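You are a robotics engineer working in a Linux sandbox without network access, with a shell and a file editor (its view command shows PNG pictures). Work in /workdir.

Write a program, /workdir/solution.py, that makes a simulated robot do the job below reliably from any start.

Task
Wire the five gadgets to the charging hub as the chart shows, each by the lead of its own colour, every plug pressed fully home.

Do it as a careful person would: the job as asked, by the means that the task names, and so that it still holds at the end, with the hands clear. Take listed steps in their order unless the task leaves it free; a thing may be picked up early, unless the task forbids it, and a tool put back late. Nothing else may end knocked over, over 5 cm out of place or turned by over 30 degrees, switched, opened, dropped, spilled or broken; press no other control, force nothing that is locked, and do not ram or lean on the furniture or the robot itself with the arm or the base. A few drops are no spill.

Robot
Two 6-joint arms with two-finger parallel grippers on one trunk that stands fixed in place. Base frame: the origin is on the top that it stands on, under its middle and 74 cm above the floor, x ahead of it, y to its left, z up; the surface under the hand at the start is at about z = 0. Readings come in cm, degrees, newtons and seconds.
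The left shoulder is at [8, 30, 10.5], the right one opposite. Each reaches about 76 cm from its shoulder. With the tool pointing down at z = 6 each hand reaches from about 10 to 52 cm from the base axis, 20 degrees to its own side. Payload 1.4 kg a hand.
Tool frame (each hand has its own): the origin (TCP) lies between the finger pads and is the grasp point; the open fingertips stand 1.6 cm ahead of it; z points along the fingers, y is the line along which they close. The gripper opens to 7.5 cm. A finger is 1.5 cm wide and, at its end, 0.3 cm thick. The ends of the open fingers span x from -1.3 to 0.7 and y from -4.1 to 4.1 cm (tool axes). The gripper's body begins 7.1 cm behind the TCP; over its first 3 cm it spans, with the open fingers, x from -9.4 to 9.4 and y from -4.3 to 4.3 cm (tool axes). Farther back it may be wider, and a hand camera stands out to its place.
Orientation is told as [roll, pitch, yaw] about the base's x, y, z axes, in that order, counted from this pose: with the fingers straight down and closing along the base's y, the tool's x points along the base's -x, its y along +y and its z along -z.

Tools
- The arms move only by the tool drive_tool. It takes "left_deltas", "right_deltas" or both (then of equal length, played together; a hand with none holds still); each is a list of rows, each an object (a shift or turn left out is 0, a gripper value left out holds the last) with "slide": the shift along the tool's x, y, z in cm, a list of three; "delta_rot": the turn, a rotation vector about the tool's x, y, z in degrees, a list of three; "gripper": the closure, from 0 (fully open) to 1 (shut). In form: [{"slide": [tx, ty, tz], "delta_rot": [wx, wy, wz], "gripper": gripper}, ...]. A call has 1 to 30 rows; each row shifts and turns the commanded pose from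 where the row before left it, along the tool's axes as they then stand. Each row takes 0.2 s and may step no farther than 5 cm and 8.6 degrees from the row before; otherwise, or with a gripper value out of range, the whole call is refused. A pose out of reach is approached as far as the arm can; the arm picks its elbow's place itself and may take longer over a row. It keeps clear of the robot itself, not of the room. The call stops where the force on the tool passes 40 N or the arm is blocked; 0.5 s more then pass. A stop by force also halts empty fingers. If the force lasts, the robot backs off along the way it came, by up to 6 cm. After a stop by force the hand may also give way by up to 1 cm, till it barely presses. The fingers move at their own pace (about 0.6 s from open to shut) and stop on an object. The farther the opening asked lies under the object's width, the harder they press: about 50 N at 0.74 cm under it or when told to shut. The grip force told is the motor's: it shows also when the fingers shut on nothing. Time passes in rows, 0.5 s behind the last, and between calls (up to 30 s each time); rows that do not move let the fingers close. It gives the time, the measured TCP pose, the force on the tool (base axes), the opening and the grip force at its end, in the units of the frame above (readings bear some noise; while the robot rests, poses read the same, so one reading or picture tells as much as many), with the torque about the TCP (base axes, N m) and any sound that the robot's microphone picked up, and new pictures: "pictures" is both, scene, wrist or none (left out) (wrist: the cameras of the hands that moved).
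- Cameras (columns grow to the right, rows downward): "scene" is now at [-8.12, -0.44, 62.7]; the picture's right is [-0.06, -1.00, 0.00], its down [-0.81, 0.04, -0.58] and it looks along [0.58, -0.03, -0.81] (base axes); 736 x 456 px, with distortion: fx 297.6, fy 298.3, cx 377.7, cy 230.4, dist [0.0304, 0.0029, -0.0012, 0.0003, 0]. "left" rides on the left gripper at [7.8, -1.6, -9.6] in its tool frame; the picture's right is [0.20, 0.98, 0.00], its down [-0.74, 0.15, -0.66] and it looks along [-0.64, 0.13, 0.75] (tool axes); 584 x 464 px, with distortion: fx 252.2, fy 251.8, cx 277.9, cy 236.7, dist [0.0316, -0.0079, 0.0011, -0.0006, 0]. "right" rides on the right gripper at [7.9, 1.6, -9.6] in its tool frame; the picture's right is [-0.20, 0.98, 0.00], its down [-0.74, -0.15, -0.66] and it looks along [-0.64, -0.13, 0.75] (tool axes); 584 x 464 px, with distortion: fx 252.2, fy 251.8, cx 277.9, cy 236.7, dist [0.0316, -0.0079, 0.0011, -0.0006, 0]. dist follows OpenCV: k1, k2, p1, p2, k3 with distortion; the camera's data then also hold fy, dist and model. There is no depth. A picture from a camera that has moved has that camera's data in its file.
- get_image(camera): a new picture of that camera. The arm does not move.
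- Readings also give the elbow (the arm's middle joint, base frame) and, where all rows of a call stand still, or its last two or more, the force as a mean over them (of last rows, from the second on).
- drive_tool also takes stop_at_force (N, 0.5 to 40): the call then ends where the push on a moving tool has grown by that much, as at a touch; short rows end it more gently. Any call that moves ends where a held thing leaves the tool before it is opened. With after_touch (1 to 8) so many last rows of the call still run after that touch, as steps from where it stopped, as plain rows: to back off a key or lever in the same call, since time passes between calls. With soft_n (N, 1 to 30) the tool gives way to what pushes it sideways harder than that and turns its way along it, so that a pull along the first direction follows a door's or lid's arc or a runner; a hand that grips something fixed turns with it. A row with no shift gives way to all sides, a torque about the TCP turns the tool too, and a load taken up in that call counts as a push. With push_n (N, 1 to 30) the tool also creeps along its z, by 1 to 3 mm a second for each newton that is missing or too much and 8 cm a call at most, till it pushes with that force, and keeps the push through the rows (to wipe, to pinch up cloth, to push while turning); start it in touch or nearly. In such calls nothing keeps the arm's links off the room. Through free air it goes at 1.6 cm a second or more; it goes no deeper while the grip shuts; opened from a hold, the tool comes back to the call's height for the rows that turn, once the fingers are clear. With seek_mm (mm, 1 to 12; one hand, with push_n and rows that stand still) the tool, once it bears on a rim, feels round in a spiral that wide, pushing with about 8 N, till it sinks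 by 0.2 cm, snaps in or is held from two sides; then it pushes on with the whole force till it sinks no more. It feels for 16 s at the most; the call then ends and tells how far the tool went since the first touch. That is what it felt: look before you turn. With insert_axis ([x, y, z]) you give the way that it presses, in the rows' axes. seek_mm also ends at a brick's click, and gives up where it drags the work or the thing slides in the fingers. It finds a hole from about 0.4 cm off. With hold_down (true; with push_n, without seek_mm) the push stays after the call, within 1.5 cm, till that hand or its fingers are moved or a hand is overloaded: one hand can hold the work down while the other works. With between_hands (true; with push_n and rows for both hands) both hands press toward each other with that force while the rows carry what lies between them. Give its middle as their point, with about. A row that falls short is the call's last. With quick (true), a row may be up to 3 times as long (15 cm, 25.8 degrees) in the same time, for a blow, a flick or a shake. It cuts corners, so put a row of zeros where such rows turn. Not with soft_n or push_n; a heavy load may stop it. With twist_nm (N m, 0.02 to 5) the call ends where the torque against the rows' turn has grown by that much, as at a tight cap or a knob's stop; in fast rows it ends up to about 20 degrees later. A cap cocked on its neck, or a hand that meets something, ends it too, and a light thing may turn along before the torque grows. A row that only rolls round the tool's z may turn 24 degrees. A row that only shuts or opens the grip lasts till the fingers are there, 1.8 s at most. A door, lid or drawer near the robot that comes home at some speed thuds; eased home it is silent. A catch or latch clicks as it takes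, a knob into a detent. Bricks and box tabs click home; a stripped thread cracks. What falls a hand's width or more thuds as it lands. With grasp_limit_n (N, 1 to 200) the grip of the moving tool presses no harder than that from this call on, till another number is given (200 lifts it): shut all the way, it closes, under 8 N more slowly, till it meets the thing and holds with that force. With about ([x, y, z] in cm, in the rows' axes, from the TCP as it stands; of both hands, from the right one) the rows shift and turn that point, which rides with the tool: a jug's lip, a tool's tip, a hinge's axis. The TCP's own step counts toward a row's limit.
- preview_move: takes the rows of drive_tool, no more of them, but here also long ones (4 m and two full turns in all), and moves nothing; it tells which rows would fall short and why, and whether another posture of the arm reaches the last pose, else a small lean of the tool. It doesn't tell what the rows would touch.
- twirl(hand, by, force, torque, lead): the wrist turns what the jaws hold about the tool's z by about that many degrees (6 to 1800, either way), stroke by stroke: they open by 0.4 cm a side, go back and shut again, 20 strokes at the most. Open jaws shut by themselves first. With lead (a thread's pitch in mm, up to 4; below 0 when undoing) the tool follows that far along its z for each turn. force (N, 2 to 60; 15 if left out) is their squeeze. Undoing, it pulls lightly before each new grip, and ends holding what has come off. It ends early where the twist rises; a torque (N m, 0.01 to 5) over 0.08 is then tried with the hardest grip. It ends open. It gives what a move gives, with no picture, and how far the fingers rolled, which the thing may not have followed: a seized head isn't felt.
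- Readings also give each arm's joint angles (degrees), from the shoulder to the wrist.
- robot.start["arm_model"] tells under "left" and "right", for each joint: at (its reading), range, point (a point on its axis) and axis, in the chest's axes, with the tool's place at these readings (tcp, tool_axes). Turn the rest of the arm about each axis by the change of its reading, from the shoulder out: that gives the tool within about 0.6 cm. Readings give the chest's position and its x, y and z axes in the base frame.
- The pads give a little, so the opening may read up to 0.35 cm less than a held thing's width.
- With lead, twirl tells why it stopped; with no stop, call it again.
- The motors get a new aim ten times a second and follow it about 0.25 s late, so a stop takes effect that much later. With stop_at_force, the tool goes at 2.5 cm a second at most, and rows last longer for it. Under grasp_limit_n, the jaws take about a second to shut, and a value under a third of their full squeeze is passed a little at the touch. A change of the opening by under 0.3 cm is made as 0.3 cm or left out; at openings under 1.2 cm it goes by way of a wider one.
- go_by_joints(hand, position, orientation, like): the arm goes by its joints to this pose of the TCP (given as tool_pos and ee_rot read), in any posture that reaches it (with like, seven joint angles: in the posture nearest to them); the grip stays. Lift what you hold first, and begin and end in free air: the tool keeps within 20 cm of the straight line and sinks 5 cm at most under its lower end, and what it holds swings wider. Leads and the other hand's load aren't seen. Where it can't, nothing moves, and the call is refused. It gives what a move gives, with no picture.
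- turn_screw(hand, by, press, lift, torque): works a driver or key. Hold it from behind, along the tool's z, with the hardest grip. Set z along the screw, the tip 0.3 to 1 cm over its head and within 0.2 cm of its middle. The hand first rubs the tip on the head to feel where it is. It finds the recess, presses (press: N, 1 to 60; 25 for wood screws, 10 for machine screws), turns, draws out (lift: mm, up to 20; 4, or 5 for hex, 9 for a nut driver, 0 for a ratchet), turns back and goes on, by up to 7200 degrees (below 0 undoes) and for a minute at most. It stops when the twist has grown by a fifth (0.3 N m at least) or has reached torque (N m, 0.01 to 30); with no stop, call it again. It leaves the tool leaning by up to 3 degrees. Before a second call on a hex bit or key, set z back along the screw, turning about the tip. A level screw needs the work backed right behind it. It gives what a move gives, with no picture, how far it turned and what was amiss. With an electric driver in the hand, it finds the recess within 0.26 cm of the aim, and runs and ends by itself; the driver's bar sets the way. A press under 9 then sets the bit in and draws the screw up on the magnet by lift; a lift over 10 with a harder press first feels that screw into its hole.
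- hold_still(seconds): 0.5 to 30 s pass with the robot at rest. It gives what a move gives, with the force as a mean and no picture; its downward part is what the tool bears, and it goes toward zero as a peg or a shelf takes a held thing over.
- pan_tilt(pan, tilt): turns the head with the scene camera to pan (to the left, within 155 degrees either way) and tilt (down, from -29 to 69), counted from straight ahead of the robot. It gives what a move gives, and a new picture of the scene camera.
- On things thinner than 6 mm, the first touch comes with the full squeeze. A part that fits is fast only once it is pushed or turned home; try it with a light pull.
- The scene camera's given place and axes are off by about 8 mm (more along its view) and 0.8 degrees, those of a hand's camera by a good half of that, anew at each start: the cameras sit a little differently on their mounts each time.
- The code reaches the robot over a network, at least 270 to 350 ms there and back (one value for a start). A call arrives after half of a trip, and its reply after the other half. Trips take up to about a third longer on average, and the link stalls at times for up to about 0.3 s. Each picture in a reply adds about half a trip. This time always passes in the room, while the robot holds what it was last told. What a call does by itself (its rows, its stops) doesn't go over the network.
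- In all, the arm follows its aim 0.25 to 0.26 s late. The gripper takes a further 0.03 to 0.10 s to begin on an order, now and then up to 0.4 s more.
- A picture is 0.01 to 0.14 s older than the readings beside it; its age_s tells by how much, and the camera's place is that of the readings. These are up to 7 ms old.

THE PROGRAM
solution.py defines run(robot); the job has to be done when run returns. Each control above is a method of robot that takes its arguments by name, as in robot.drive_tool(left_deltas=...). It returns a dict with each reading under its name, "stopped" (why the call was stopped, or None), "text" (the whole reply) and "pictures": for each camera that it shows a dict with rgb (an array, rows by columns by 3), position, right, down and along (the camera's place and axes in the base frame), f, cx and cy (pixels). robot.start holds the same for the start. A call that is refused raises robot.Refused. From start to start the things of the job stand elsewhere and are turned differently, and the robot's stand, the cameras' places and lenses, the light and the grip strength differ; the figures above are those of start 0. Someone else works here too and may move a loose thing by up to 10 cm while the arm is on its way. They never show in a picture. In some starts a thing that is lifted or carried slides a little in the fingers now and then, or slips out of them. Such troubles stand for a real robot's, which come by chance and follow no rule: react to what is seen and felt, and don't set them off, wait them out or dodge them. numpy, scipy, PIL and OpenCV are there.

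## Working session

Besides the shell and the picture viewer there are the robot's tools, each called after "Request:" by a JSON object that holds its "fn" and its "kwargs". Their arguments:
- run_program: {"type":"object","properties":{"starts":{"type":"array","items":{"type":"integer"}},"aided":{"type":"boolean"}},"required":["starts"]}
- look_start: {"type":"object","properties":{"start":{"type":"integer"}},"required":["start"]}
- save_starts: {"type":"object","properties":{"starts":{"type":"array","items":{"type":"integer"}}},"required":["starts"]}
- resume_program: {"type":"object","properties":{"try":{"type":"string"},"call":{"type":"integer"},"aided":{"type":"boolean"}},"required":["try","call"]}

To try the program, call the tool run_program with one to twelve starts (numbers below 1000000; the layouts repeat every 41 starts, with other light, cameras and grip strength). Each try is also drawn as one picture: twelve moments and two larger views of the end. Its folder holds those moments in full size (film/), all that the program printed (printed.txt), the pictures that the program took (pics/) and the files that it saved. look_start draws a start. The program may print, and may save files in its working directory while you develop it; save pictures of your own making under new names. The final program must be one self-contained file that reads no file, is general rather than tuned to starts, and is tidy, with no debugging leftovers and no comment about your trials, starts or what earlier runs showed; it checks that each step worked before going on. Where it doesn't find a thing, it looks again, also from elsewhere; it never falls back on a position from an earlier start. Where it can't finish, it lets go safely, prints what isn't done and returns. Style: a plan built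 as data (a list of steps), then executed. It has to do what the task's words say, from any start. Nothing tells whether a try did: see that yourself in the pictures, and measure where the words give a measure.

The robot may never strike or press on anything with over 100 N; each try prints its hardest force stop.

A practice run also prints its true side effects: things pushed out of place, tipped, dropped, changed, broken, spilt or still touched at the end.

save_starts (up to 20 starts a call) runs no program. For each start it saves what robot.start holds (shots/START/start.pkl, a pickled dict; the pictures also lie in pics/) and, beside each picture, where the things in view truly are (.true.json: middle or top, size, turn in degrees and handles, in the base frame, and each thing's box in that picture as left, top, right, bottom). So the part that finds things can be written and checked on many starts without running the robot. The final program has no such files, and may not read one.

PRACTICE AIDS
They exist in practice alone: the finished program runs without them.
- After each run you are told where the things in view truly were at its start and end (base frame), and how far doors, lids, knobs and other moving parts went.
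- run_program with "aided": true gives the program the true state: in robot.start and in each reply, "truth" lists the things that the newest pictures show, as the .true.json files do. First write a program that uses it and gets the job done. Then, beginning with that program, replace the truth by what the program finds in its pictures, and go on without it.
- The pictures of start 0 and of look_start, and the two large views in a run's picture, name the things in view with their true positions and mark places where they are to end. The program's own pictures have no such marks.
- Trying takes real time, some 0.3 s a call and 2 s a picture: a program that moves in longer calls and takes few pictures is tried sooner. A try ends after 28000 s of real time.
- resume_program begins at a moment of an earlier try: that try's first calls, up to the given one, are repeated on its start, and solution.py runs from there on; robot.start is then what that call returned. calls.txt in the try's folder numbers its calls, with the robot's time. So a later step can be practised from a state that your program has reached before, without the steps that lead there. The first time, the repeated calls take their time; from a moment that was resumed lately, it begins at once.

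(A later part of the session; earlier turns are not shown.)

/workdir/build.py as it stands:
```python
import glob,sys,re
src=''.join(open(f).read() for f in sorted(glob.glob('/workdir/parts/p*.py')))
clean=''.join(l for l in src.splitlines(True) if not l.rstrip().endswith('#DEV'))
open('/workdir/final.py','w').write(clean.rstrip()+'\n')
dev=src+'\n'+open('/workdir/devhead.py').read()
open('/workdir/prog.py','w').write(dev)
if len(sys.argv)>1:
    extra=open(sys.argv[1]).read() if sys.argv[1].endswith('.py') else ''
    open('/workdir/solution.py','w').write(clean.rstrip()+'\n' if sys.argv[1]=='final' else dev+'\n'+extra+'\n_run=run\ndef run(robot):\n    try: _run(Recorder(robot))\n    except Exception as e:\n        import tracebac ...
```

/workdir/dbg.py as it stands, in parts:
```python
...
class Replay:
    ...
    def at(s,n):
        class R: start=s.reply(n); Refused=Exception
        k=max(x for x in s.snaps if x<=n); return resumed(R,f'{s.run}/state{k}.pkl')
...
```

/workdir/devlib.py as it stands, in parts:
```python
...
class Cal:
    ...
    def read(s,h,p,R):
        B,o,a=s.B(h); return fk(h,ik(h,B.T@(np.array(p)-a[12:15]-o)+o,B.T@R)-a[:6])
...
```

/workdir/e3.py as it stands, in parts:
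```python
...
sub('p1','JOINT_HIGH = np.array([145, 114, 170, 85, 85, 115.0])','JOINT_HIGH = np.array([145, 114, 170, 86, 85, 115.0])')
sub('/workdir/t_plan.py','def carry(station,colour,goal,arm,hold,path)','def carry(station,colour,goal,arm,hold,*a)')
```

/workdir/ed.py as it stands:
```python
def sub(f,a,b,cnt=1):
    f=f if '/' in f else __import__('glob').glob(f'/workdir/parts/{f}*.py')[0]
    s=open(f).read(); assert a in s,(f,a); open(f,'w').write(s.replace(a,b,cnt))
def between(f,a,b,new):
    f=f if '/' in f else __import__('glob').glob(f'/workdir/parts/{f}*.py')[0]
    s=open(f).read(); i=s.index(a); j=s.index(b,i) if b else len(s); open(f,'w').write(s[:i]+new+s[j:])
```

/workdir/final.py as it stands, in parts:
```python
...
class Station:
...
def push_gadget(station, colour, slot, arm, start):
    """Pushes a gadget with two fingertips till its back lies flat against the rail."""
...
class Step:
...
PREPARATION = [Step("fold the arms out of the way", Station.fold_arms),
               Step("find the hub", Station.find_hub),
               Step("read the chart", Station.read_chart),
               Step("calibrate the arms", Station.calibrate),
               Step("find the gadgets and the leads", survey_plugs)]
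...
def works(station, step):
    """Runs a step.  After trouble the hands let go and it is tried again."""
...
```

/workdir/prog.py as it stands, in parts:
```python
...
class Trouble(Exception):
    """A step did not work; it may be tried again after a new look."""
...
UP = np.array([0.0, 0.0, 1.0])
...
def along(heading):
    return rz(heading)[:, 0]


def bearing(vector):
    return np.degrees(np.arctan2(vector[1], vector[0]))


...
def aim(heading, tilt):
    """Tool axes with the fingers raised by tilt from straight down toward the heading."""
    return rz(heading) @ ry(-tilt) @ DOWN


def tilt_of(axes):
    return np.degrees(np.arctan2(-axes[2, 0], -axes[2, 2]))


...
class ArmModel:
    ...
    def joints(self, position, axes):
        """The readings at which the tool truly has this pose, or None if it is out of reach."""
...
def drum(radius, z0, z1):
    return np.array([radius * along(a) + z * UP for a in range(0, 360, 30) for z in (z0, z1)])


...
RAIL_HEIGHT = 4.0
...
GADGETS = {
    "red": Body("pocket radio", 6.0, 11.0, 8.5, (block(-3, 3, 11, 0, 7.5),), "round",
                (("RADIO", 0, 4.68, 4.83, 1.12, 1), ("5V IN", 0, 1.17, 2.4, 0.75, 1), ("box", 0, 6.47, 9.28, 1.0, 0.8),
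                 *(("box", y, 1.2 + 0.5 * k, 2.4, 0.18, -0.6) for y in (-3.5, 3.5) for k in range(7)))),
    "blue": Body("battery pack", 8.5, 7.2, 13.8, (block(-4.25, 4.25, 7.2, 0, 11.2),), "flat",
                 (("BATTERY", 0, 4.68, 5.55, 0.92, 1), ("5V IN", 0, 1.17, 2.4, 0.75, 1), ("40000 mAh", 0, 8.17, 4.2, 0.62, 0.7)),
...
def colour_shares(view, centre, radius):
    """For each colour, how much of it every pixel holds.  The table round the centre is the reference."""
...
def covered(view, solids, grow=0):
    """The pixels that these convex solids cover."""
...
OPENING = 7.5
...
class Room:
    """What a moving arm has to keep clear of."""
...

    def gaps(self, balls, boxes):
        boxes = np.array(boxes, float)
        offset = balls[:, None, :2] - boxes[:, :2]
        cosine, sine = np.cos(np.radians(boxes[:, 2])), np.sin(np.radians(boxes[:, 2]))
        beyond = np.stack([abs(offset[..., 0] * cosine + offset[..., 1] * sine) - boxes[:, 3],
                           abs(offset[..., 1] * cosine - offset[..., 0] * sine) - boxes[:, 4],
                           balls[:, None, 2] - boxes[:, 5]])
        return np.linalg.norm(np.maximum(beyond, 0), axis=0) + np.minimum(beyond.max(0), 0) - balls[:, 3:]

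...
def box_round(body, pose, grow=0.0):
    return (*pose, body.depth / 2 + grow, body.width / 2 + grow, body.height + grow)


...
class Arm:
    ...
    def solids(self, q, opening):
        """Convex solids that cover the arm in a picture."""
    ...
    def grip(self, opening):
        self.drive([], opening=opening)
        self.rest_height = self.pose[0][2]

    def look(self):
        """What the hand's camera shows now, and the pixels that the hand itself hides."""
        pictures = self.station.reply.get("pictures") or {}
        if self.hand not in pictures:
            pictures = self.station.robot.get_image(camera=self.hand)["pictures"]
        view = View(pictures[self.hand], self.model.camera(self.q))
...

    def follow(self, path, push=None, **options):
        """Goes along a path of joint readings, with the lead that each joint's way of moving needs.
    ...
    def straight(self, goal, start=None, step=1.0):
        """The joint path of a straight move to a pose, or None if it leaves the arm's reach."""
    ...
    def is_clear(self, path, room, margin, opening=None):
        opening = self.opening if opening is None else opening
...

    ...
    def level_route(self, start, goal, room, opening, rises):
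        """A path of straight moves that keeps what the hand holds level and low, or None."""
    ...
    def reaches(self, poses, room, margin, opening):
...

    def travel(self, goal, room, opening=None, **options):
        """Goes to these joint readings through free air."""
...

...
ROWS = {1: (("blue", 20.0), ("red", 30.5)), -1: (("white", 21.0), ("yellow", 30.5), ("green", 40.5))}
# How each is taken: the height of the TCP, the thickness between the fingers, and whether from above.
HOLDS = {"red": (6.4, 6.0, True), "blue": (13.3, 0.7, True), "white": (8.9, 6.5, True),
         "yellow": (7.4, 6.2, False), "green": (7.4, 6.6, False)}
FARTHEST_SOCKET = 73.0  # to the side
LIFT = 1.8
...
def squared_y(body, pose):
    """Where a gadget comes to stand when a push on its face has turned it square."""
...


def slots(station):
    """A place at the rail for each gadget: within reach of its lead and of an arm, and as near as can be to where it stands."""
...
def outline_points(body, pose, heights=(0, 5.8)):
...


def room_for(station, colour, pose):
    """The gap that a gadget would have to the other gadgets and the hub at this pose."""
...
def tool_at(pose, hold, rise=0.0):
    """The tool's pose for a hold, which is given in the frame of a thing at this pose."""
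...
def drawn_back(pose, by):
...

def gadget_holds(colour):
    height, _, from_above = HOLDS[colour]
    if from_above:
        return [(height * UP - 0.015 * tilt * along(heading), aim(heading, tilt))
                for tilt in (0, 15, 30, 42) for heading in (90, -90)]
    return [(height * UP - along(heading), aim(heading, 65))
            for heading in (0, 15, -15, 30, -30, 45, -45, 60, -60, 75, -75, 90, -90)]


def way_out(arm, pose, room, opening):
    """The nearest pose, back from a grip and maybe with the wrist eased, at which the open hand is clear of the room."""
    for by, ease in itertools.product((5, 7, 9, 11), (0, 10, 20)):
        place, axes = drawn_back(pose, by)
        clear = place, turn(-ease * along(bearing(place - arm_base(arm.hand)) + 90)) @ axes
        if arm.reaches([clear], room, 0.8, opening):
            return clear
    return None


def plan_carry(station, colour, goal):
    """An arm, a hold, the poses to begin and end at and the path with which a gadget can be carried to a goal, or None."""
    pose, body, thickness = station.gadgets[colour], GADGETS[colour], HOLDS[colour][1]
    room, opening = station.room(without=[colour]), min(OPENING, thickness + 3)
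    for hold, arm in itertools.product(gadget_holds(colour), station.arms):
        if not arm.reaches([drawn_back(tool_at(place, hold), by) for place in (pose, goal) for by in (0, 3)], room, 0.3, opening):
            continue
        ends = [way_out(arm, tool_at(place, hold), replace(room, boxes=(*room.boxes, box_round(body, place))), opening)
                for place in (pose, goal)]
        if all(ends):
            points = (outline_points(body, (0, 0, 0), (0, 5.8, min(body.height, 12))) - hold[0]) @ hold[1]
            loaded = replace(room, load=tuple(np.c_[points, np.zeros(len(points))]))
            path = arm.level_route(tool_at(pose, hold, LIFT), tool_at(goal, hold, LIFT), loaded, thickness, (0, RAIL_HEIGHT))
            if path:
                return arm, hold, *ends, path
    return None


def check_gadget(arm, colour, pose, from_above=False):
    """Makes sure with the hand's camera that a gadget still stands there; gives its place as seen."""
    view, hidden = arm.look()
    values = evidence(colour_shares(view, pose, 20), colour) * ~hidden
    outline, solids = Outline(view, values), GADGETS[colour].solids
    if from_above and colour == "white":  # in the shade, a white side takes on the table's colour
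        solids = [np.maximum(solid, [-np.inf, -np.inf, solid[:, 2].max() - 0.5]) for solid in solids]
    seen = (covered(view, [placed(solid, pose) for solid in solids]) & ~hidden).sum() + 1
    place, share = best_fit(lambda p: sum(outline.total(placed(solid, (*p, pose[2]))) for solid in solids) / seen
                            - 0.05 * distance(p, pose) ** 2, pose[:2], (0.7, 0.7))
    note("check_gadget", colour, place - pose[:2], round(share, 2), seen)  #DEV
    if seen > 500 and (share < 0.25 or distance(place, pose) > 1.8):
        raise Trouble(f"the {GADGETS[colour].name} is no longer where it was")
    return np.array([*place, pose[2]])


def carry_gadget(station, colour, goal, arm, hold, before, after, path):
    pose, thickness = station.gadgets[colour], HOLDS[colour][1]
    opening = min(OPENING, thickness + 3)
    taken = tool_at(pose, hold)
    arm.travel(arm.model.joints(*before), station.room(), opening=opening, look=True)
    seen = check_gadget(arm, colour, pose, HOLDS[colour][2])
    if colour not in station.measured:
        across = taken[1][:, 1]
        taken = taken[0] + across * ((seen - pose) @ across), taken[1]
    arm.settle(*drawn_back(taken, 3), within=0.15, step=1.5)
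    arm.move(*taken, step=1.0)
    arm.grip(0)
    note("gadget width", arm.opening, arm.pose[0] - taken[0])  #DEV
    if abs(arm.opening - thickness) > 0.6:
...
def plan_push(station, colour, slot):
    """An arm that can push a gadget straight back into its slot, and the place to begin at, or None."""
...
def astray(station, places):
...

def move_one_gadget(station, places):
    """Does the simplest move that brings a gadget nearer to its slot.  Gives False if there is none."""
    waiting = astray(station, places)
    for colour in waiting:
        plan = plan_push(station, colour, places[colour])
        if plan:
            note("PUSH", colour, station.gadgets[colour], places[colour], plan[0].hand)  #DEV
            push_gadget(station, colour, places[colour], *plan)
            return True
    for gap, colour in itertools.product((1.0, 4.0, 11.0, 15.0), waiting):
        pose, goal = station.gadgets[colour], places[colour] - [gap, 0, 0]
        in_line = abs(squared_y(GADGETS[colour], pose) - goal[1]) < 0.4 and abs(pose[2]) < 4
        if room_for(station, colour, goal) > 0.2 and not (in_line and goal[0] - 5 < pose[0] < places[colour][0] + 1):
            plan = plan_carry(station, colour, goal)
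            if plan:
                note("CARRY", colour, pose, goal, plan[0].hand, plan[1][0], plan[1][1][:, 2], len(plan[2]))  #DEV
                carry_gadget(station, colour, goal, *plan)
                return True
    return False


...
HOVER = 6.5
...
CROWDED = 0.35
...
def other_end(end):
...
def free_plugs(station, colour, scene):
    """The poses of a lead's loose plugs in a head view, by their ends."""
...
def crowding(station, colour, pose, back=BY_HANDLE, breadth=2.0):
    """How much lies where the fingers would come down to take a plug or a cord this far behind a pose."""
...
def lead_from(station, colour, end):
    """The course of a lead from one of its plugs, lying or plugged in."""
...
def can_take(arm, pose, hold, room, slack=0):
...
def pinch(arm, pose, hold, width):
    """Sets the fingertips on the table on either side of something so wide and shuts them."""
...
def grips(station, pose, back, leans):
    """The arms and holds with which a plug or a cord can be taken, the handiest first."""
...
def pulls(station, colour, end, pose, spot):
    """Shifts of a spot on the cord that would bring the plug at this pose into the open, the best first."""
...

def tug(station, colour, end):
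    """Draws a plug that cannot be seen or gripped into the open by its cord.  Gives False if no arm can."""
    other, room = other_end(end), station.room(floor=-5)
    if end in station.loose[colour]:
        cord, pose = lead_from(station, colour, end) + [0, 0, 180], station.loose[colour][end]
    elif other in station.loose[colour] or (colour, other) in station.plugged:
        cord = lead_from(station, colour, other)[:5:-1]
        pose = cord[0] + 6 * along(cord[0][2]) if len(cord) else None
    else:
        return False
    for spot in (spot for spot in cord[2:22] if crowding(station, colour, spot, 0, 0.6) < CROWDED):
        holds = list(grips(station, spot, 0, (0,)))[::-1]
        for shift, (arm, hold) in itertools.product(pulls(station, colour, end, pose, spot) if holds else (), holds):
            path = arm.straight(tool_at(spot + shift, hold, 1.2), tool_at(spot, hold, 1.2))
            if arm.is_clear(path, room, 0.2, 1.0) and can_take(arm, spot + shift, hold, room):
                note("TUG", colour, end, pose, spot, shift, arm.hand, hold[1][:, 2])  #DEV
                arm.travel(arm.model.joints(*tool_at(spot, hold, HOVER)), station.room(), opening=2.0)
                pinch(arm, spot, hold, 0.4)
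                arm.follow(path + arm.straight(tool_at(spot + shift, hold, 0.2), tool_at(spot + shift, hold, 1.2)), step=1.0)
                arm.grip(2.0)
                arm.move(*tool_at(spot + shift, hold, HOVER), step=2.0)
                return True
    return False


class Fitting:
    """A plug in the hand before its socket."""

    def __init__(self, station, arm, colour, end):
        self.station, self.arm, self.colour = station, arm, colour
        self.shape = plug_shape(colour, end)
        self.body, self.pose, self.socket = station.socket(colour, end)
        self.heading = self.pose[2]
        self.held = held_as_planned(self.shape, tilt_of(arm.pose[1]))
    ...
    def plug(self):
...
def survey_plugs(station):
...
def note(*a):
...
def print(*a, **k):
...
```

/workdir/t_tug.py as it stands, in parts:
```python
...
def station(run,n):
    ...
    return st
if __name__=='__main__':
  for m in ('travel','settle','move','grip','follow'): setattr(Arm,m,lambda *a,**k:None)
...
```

View /workdir/v/a.png

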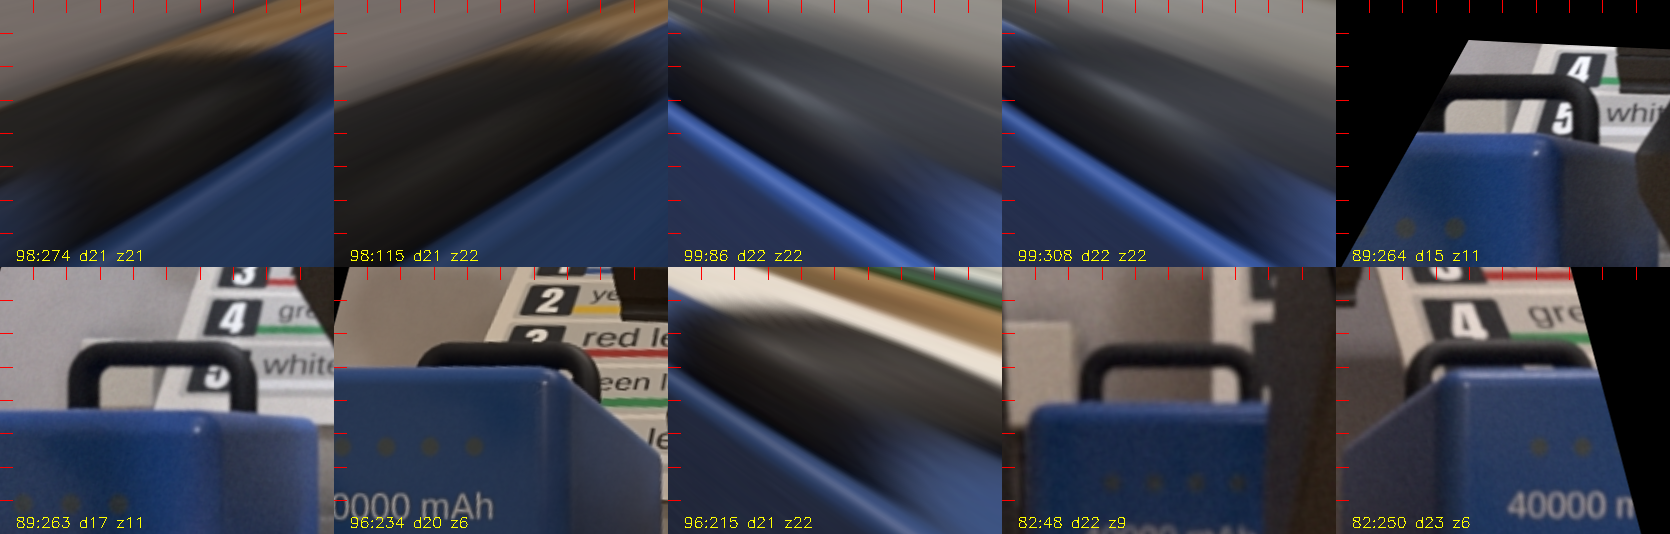

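```bash
cd /workdir && cat > e6.py <<'E'
from ed import *
between('p7','# How each is taken','FARTHEST_SOCKET','''# How each may be taken: the thickness between the fingers, the height of the TCP, the hand's headings and its tilts.
FROM_ABOVE = (90, -90), (0, 15, 30, 42)
FROM_ROUND = (0, 15, -15, 30, -30, 45, -45, 60, -60, 75, -75, 90, -90), (65,)
HOLDS = {"red": [(6.0, 6.4, *FROM_ABOVE)],
         "white": [(6.5, 8.9, *FROM_ABOVE)],
         "blue": [(5.5, 12.9, (0,), (65, 50)), (0.7, 13.3, *FROM_ABOVE)],  # its handle, by the ends or by the sides
         "yellow": [(6.2, 7.4, *FROM_ROUND)],
         "green": [(6.6, 7.4, *FROM_ROUND)]}
''')
between('p7','def gadget_holds','def way_out','''def gadget_holds(colour):
    for thickness, height, headings, tilts in HOLDS[colour]:
        for tilt, heading in itertools.product(tilts, headings):
            yield (height * UP - (0.008 if colour == "blue" else 0.015) * tilt * along(heading), aim(heading, tilt)), thickness


''')
between('p7','def plan_carry','def check_gadget','''def plan_carry(station, colour, goal):
    """How a gadget can be carried to a goal: the arm, the hold, its thickness, the first and last pose and the path.  Or None."""
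    pose, body, room = station.gadgets[colour], GADGETS[colour], station.room(without=[colour])
    for (hold, thickness), arm in itertools.product(gadget_holds(colour), station.arms):
        opening = min(OPENING, thickness + 3)
        if not arm.reaches([drawn_back(tool_at(place, hold), by) for place in (pose, goal) for by in (0, 3)], room, 0.3, opening):
            continue
        ends = [way_out(arm, tool_at(place, hold), replace(room, boxes=(*room.boxes, box_round(body, place))), opening)
                for place in (pose, goal)]
        if all(ends):
            points = (outline_points(body, (0, 0, 0), (0, 5.8, min(body.height, 12))) - hold[0]) @ hold[1]
            loaded = replace(room, load=tuple(np.c_[points, np.zeros(len(points))]))
            path = arm.level_route(tool_at(pose, hold, LIFT), tool_at(goal, hold, LIFT), loaded, thickness, (0, RAIL_HEIGHT))
            if path:
                return arm, hold, thickness, *ends, path
    return None


''')
sub('p7','def check_gadget(arm, colour, pose, from_above=False):','def check_gadget(arm, colour, pose):')
sub('p7','if from_above and colour == "white":','if colour == "white" and view.position[2] > 14:')
sub('p7','''def carry_gadget(station, colour, goal, arm, hold, before, after, path):
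    pose, thickness = station.gadgets[colour], HOLDS[colour][1]
    opening = min(OPENING, thickness + 3)
''','''def carry_gadget(station, colour, goal, arm, hold, thickness, before, after, path):
    pose, opening = station.gadgets[colour], min(OPENING, thickness + 3)
''')
sub('p7','check_gadget(arm, colour, pose, HOLDS[colour][2])','check_gadget(arm, colour, pose)')
between('p7','def move_one_gadget',None,'''def next_move(station, places):
    """The simplest move that brings a gadget nearer to its slot: its action, the gadget, its goal and the plan.  Or None."""
    waiting = astray(station, places)
    for colour in waiting:
        plan = plan_push(station, colour, places[colour])
        if plan:
            return push_gadget, colour, places[colour], plan
    for gap, colour in itertools.product((1.0, 4.0, 11.0, 15.0), waiting):
        pose, goal = station.gadgets[colour], places[colour] - [gap, 0, 0]
        in_line = abs(squared_y(GADGETS[colour], pose) - goal[1]) < 0.4 and abs(pose[2]) < 4
        if room_for(station, colour, goal) > 0.2 and not (in_line and goal[0] - 5 < pose[0] < places[colour][0] + 1):
            plan = plan_carry(station, colour, goal)
            if plan:
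                return carry_gadget, colour, goal, plan
    return None


def stand_gadgets(station):
    """Stands every gadget square against the rail, so that the rail takes the push of its plug."""
    for attempt in range(7):
        survey_plugs(station)
        places = slots(station)
        note("slots", places)  #DEV
        if not astray(station, places):
            return
        move = next_move(station, places)
        if move is None:
            break
        for action, colour, goal, plan in itertools.islice(itertools.chain([move], iter(lambda: next_move(station, places), None)), 12):
            start = station.gadgets[colour] if action is push_gadget else goal
            if attempt < 4 and clear_way(station, [box_round(GADGETS[colour], place) for place in np.linspace(start, places[colour], 4)]):
                break
            note(action.__name__.split("_")[0].upper(), colour, station.gadgets[colour], goal, plan[0].hand, plan[1][1] if action is push_gadget else plan[1][1][:, 2])  #DEV
            action(station, colour, goal, *plan)
    raise Trouble("the gadgets do not stand against the rail")
''')
sub('p7','''        move = next_move(station, places)
        if move is None:
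            break
        for action, colour, goal, plan in itertools.islice(itertools.chain([move], iter(lambda: next_move(station, places), None)), 12):
''','''        if next_move(station, places) is None:
            break
        for action, colour, goal, plan in itertools.islice(iter(lambda: next_move(station, places), None), 12):
''')
between('p8','def tug(station','class Fitting','''def draw_cord(station, colour, end, pose, cord):
    """Draws the part of a lead at this pose into the open by one of these spots on its cord.  Gives False if no arm can."""
    room = station.room(floor=-5)
    for spot in (spot for spot in cord if crowding(station, colour, spot, 0, 0.6) < CROWDED):
        holds = list(grips(station, spot, 0, (0,)))[::-1]
        for shift, (arm, hold) in itertools.product(pulls(station, colour, end, pose, spot) if holds else (), holds):
            path = arm.straight(tool_at(spot + shift, hold, 1.2), tool_at(spot, hold, 1.2))
            if arm.is_clear(path, room, 0.2, 1.0) and can_take(arm, spot + shift, hold, room):
                note("TUG", colour, end, pose, spot, shift, arm.hand, hold[1][:, 2])  #DEV
                arm.travel(arm.model.joints(*tool_at(spot, hold, HOVER)), station.room(), opening=2.0)
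                pinch(arm, spot, hold, 0.4)
                arm.follow(path + arm.straight(tool_at(spot + shift, hold, 0.2), tool_at(spot + shift, hold, 1.2)), step=1.0)
                arm.grip(2.0)
                arm.move(*tool_at(spot + shift, hold, HOVER), step=2.0)
                return True
    return False


def tug(station, colour, end):
    """Draws a plug that cannot be seen or gripped into the open by its cord.  Gives False if no arm can."""
    other = other_end(end)
    if end in station.loose[colour]:
        return draw_cord(station, colour, end, station.loose[colour][end], (lead_from(station, colour, end) + [0, 0, 180])[2:22])
    if other in station.loose[colour] or (colour, other) in station.plugged:
        cord = lead_from(station, colour, other)[:5:-1]
        return len(cord) > 2 and draw_cord(station, colour, end, cord[0] + 6 * along(cord[0][2]), cord[2:22])
    return False


def clear_way(station, boxes):
    """Draws a loose lead out of these boxes on the table.  Gives False if there is none that can be."""
    for colour in GADGETS:
        for end, pose in station.loose[colour].items():
            lead = np.vstack([pose, pose - 2 * along(pose[2]), lead_from(station, colour, end) + [0, 0, 180]])
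            gaps = Room.gaps(np.c_[lead[:, :2], np.zeros((len(lead), 2))], boxes).min(1)
            worst = np.argmax(gaps < 0.6)
            if gaps[worst] < 0.6 and draw_cord(station, colour, end, lead[worst], lead[max(worst, 4):][:20]):
                return True
    return False


''')
sub('p5','''    def gaps(self, balls, boxes):''','''    @staticmethod
    def gaps(balls, boxes):''')
E
python3 e6.py && python3 build.py dev && cat > t_plan.py <<'E'
from dbg import *
import prog,sys,time
prog.note=lambda *a:None
def gad(run,n=None):
    R=Replay(run); n0=n or [x for x in R.snaps if x>38][1]; st=R.at(n0)
    _,_,view,_=R.look(n0+1); robot = [drum(4.5, 0, 25), *(solid for arm in st.arms for solid in arm.solids(arm.q, arm.opening))]
    st.scene=view,covered(view,robot,1),colour_shares(view,st.hub-[15,0,0],25); st.loose={c:free_plugs(st,c,st.scene) for c in GADGETS}
    return st
def simulate(st,leads=True):
    places=slots(st); out=[]
    def draw(station,colour,end,pose,cord): out.append(f'<{colour[0]}{end[0]}{pose[:2].round().astype(int).tolist()}>'); return False
    prog.draw_cord=draw
    for _ in range(14):
        m=next_move(st,places)
        if m is None: break
        action,colour,goal,plan=m
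        if leads: clear_way(st,[box_round(GADGETS[colour], place) for place in np.linspace(st.gadgets[colour] if action is push_gadget else goal, places[colour], 4)])
        out.append(f'P:{colour[0]}{plan[0].hand[0]}' if action is push_gadget else f'C:{colour[0]}{plan[0].hand[0]}{goal[:2].round().astype(int).tolist()}t{tilt_of(plan[1][1]):.0f}h{bearing(-plan[1][1][:,0]):.0f}')
        st.gadgets[colour]=goal
    left=astray(st,places)
    return ' '.join(out),{c:(st.gadgets[c].round(1).tolist(),places[c].round(1).tolist()) for c in left}
if __name__=='__main__':
  for run in sys.argv[1:]:
    st=gad(run); t=time.time()
    print(run,st.hub[1].round(1),' '.join(c[0]+str((p-[0,st.hub[1],0]).round().astype(int).tolist()).replace(' ','') for c,p in st.gadgets.items()))
    print('   ',*simulate(st))
E
python3 t_plan.py 020_start{84,86,87,89,90,92,93,96,98,99}
```

```text
020_start84 9.5 r[44,28,-11] b[47,17,0] w[36,-6,22] y[46,-28,-4] g[58,-37,-3]
    P:rl P:yr C:wl[47, -7]t42h-90 P:wr <gh[42, -33]> <gg[41, -30]> C:gr[46, -28]t65h30 <gh[41, -32]> <gg[41, -32]> P:gr {}
020_start86 4.6 r[41,26,4] b[43,14,-7] w[44,-15,8] y[46,-29,1] g[46,-41,1]
    P:rl P:yr P:gr C:bl[46, 21]t65h-0 P:bl C:wr[47, -12]t-0h-90 P:wr {}
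020_start87 44.8 r[43,29,18] b[47,16,-1] w[37,-6,6] y[44,-27,-8] g[44,-41,-18]
    P:rl P:yl P:gl C:wl[47, 28]t-0h90 P:wl {}
020_start89 4.6 r[43,20,12] b[37,5,-4] w[47,-17,-3] y[44,-29,1] g[46,-39,-1]
    P:wr P:yr P:gr C:rl[47, 30]t-0h90 P:rl C:bl[46, 21]t65h-0 <bh[51, 16]> P:bl {}
020_start90 4.5 r[46,28,22] b[44,15,18] w[42,-15,-6] y[44,-28,-6] g[42,-40,6]
    P:yr P:gr C:bl[46, 20]t65h-0 <bg[45, 16]> P:bl C:rl[47, 32]t-0h90 P:rl C:wr[44, -12]t-0h90 P:wr {}
020_start92 4.5 r[41,28,-12] b[43,15,36] w[42,-14,-8] y[43,-28,9] g[47,-40,-2]
    P:rl P:yr C:bl[46, 21]t65h-0 P:bl C:wl[44, -12]t42h-90 P:wr {}
020_start93 24.6 r[43,30,4] b[43,16,17] w[48,-17,0] y[41,-27,-6] g[45,-41,-19]
    P:rl P:yr C:bl[46, 41]t65h-0 P:bl C:gl[46, -16]t65h-0 P:gr {}
020_start96 -5.4 r[44,18,27] b[39,4,-1] w[40,-6,1] y[47,-27,8] g[46,-41,-1]
    <gh[42, -29]> <gg[42, -28]> P:yr P:gr <bh[44, 25]> <bg[44, 26]> C:rl[48, 20]t15h-90 <bh[44, 25]> <bg[44, 26]> P:rl C:bl[46, 11]t65h-0 P:bl <gh[44, -25]> <gg[47, -20]> C:wr[47, -22]t-0h-90 <gh[44, -25]> <gg[47, -20]> P:wr {}
020_start98 -5.5 r[47,30,5] b[41,15,14] w[46,-17,-13] y[43,-28,-10] g[42,-40,-1]
    P:rl P:wr P:yr P:gr C:bl[46, 11]t65h-0 P:bl {}
020_start99 -5.4 r[44,29,-6] b[41,15,25] w[48,-17,0] y[46,-27,-4] g[46,-39,-24]
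    P:rl P:yr C:bl[46, 11]t65h-0 P:bl C:gr[46, -44]t65h15 P:gr {}
```

```bash
cd /workdir && cat > e7.py <<'E'
from ed import *
between('p7','def next_move',None,'''def next_push(station, places):
    """A gadget that can be pushed into its slot, the slot and the plan.  Or None."""
    for colour in astray(station, places):
        plan = plan_push(station, colour, places[colour])
        if plan:
            return colour, places[colour], *plan
    return None


def next_carry(station, places):
    """A gadget that can be set down before its slot, the nearer the better, that goal and the plan.  Or None."""
    for gap, colour in itertools.product((1.0, 4.0, 11.0, 15.0), astray(station, places)):
        pose, goal = station.gadgets[colour], places[colour] - [gap, 0, 0]
        in_line = abs(squared_y(GADGETS[colour], pose) - goal[1]) < 0.4 and abs(pose[2]) < 4
        if room_for(station, colour, goal) > 0.2 and not (in_line and goal[0] - 5 < pose[0] < places[colour][0] + 1):
            plan = plan_carry(station, colour, goal)
            if plan:
                return colour, goal, *plan
    return None


def stand_gadgets(station):
    """Stands every gadget square against the rail, so that the rail takes the push of its plug."""
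    clearings, moves = 0, dict.fromkeys(GADGETS, 0)
    while max(moves.values()) < 5:
        survey_plugs(station)
        places = slots(station)
        note("slots", places)  #DEV
        if not astray(station, places):
            return
        if next_push(station, places) is None:
            carry = next_carry(station, places)
            if carry is None:
                break
            colour, goal = carry[:2]
            if clearings < 4 and clear_way(station, [box_round(GADGETS[colour], place) for place in (goal, places[colour])]):
                clearings += 1
                continue
            note("CARRY", colour, station.gadgets[colour], goal, carry[2].hand, carry[3][1][:, 2])  #DEV
            carry_gadget(station, *carry)
            moves[colour] += 1
        while push := next_push(station, places):
            note("PUSH", push[0], station.gadgets[push[0]], push[1], push[2].hand)  #DEV
            push_gadget(station, *push)
            moves[push[0]] += 1
    raise Trouble("the gadgets do not stand against the rail")
''')
sub('p8','''            worst = np.argmax(gaps < 0.6)
            if gaps[worst] < 0.6 and''','''            worst = np.argmax(gaps < 0.4)
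            if gaps[worst] < 0.4 and''')
E
python3 e7.py && python3 - <<'E'
import re
s=open('/workdir/t_plan.py').read()
a=s.index('    for _ in range(14):'); b=s.index('    left=')
s=s[:a]+'''    for _ in range(14):
        places=slots(st); m=next_push(st,places)
        if m: out.append(f'P:{m[0][0]}{m[2].hand[0]}')
        else:
            m=next_carry(st,places)
            if not m: break
            out.append(f'C:{m[0][0]}{m[2].hand[0]}{m[1][:2].round().astype(int).tolist()}t{tilt_of(m[3][1]):.0f}h{bearing(-m[3][1][:,0]):.0f}')
        st.gadgets[m[0]]=m[1]
'''+s[b:]
open('/workdir/t_plan.py','w').write(s)
E
cat > x.py <<'E'
def run(robot):
    station = Station(robot)
    if all(works(station, step) for step in PREPARATION):
        print(works(station, Step("stand", stand_gadgets)))
E
cat build.py; python3 build.py x.py && python3 t_plan.py 020_start{86,96}
```

```text
import glob,sys,re
src=''.join(open(f).read() for f in sorted(glob.glob('/workdir/parts/p*.py')))
clean=''.join(l for l in src.splitlines(True) if not l.rstrip().endswith('#DEV'))
open('/workdir/final.py','w').write(clean.rstrip()+'\n')
dev=src+'\n'+open('/workdir/devhead.py').read()
open('/workdir/prog.py','w').write(dev)
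if len(sys.argv)>1:
    extra=open(sys.argv[1]).read() if sys.argv[1].endswith('.py') else ''
    open('/workdir/solution.py','w').write(clean.rstrip()+'\n' if sys.argv[1]=='final' else dev+'\n'+extra+'\n_run=run\ndef run(robot):\n    try: _run(Recorder(robot))\n    except Exception as e:\n        import traceback; note(traceback.format_exc()); print("CRASH", repr(e)[:150])\n')
020_start86 4.6 r[41,26,4] b[43,14,-7] w[44,-15,8] y[46,-29,1] g[46,-41,1]
    P:rl P:yr P:gr C:bl[46, 21]t65h-0 P:bl C:wr[47, -12]t-0h-90 P:wr {}
020_start96 -5.4 r[44,18,27] b[39,4,-1] w[40,-6,1] y[47,-27,8] g[46,-41,-1]
    P:yr P:gr C:rl[48, 20]t15h-90 P:rl C:bl[46, 11]t65h-0 P:bl C:wr[47, -22]t-0h-90 P:wr {}
```

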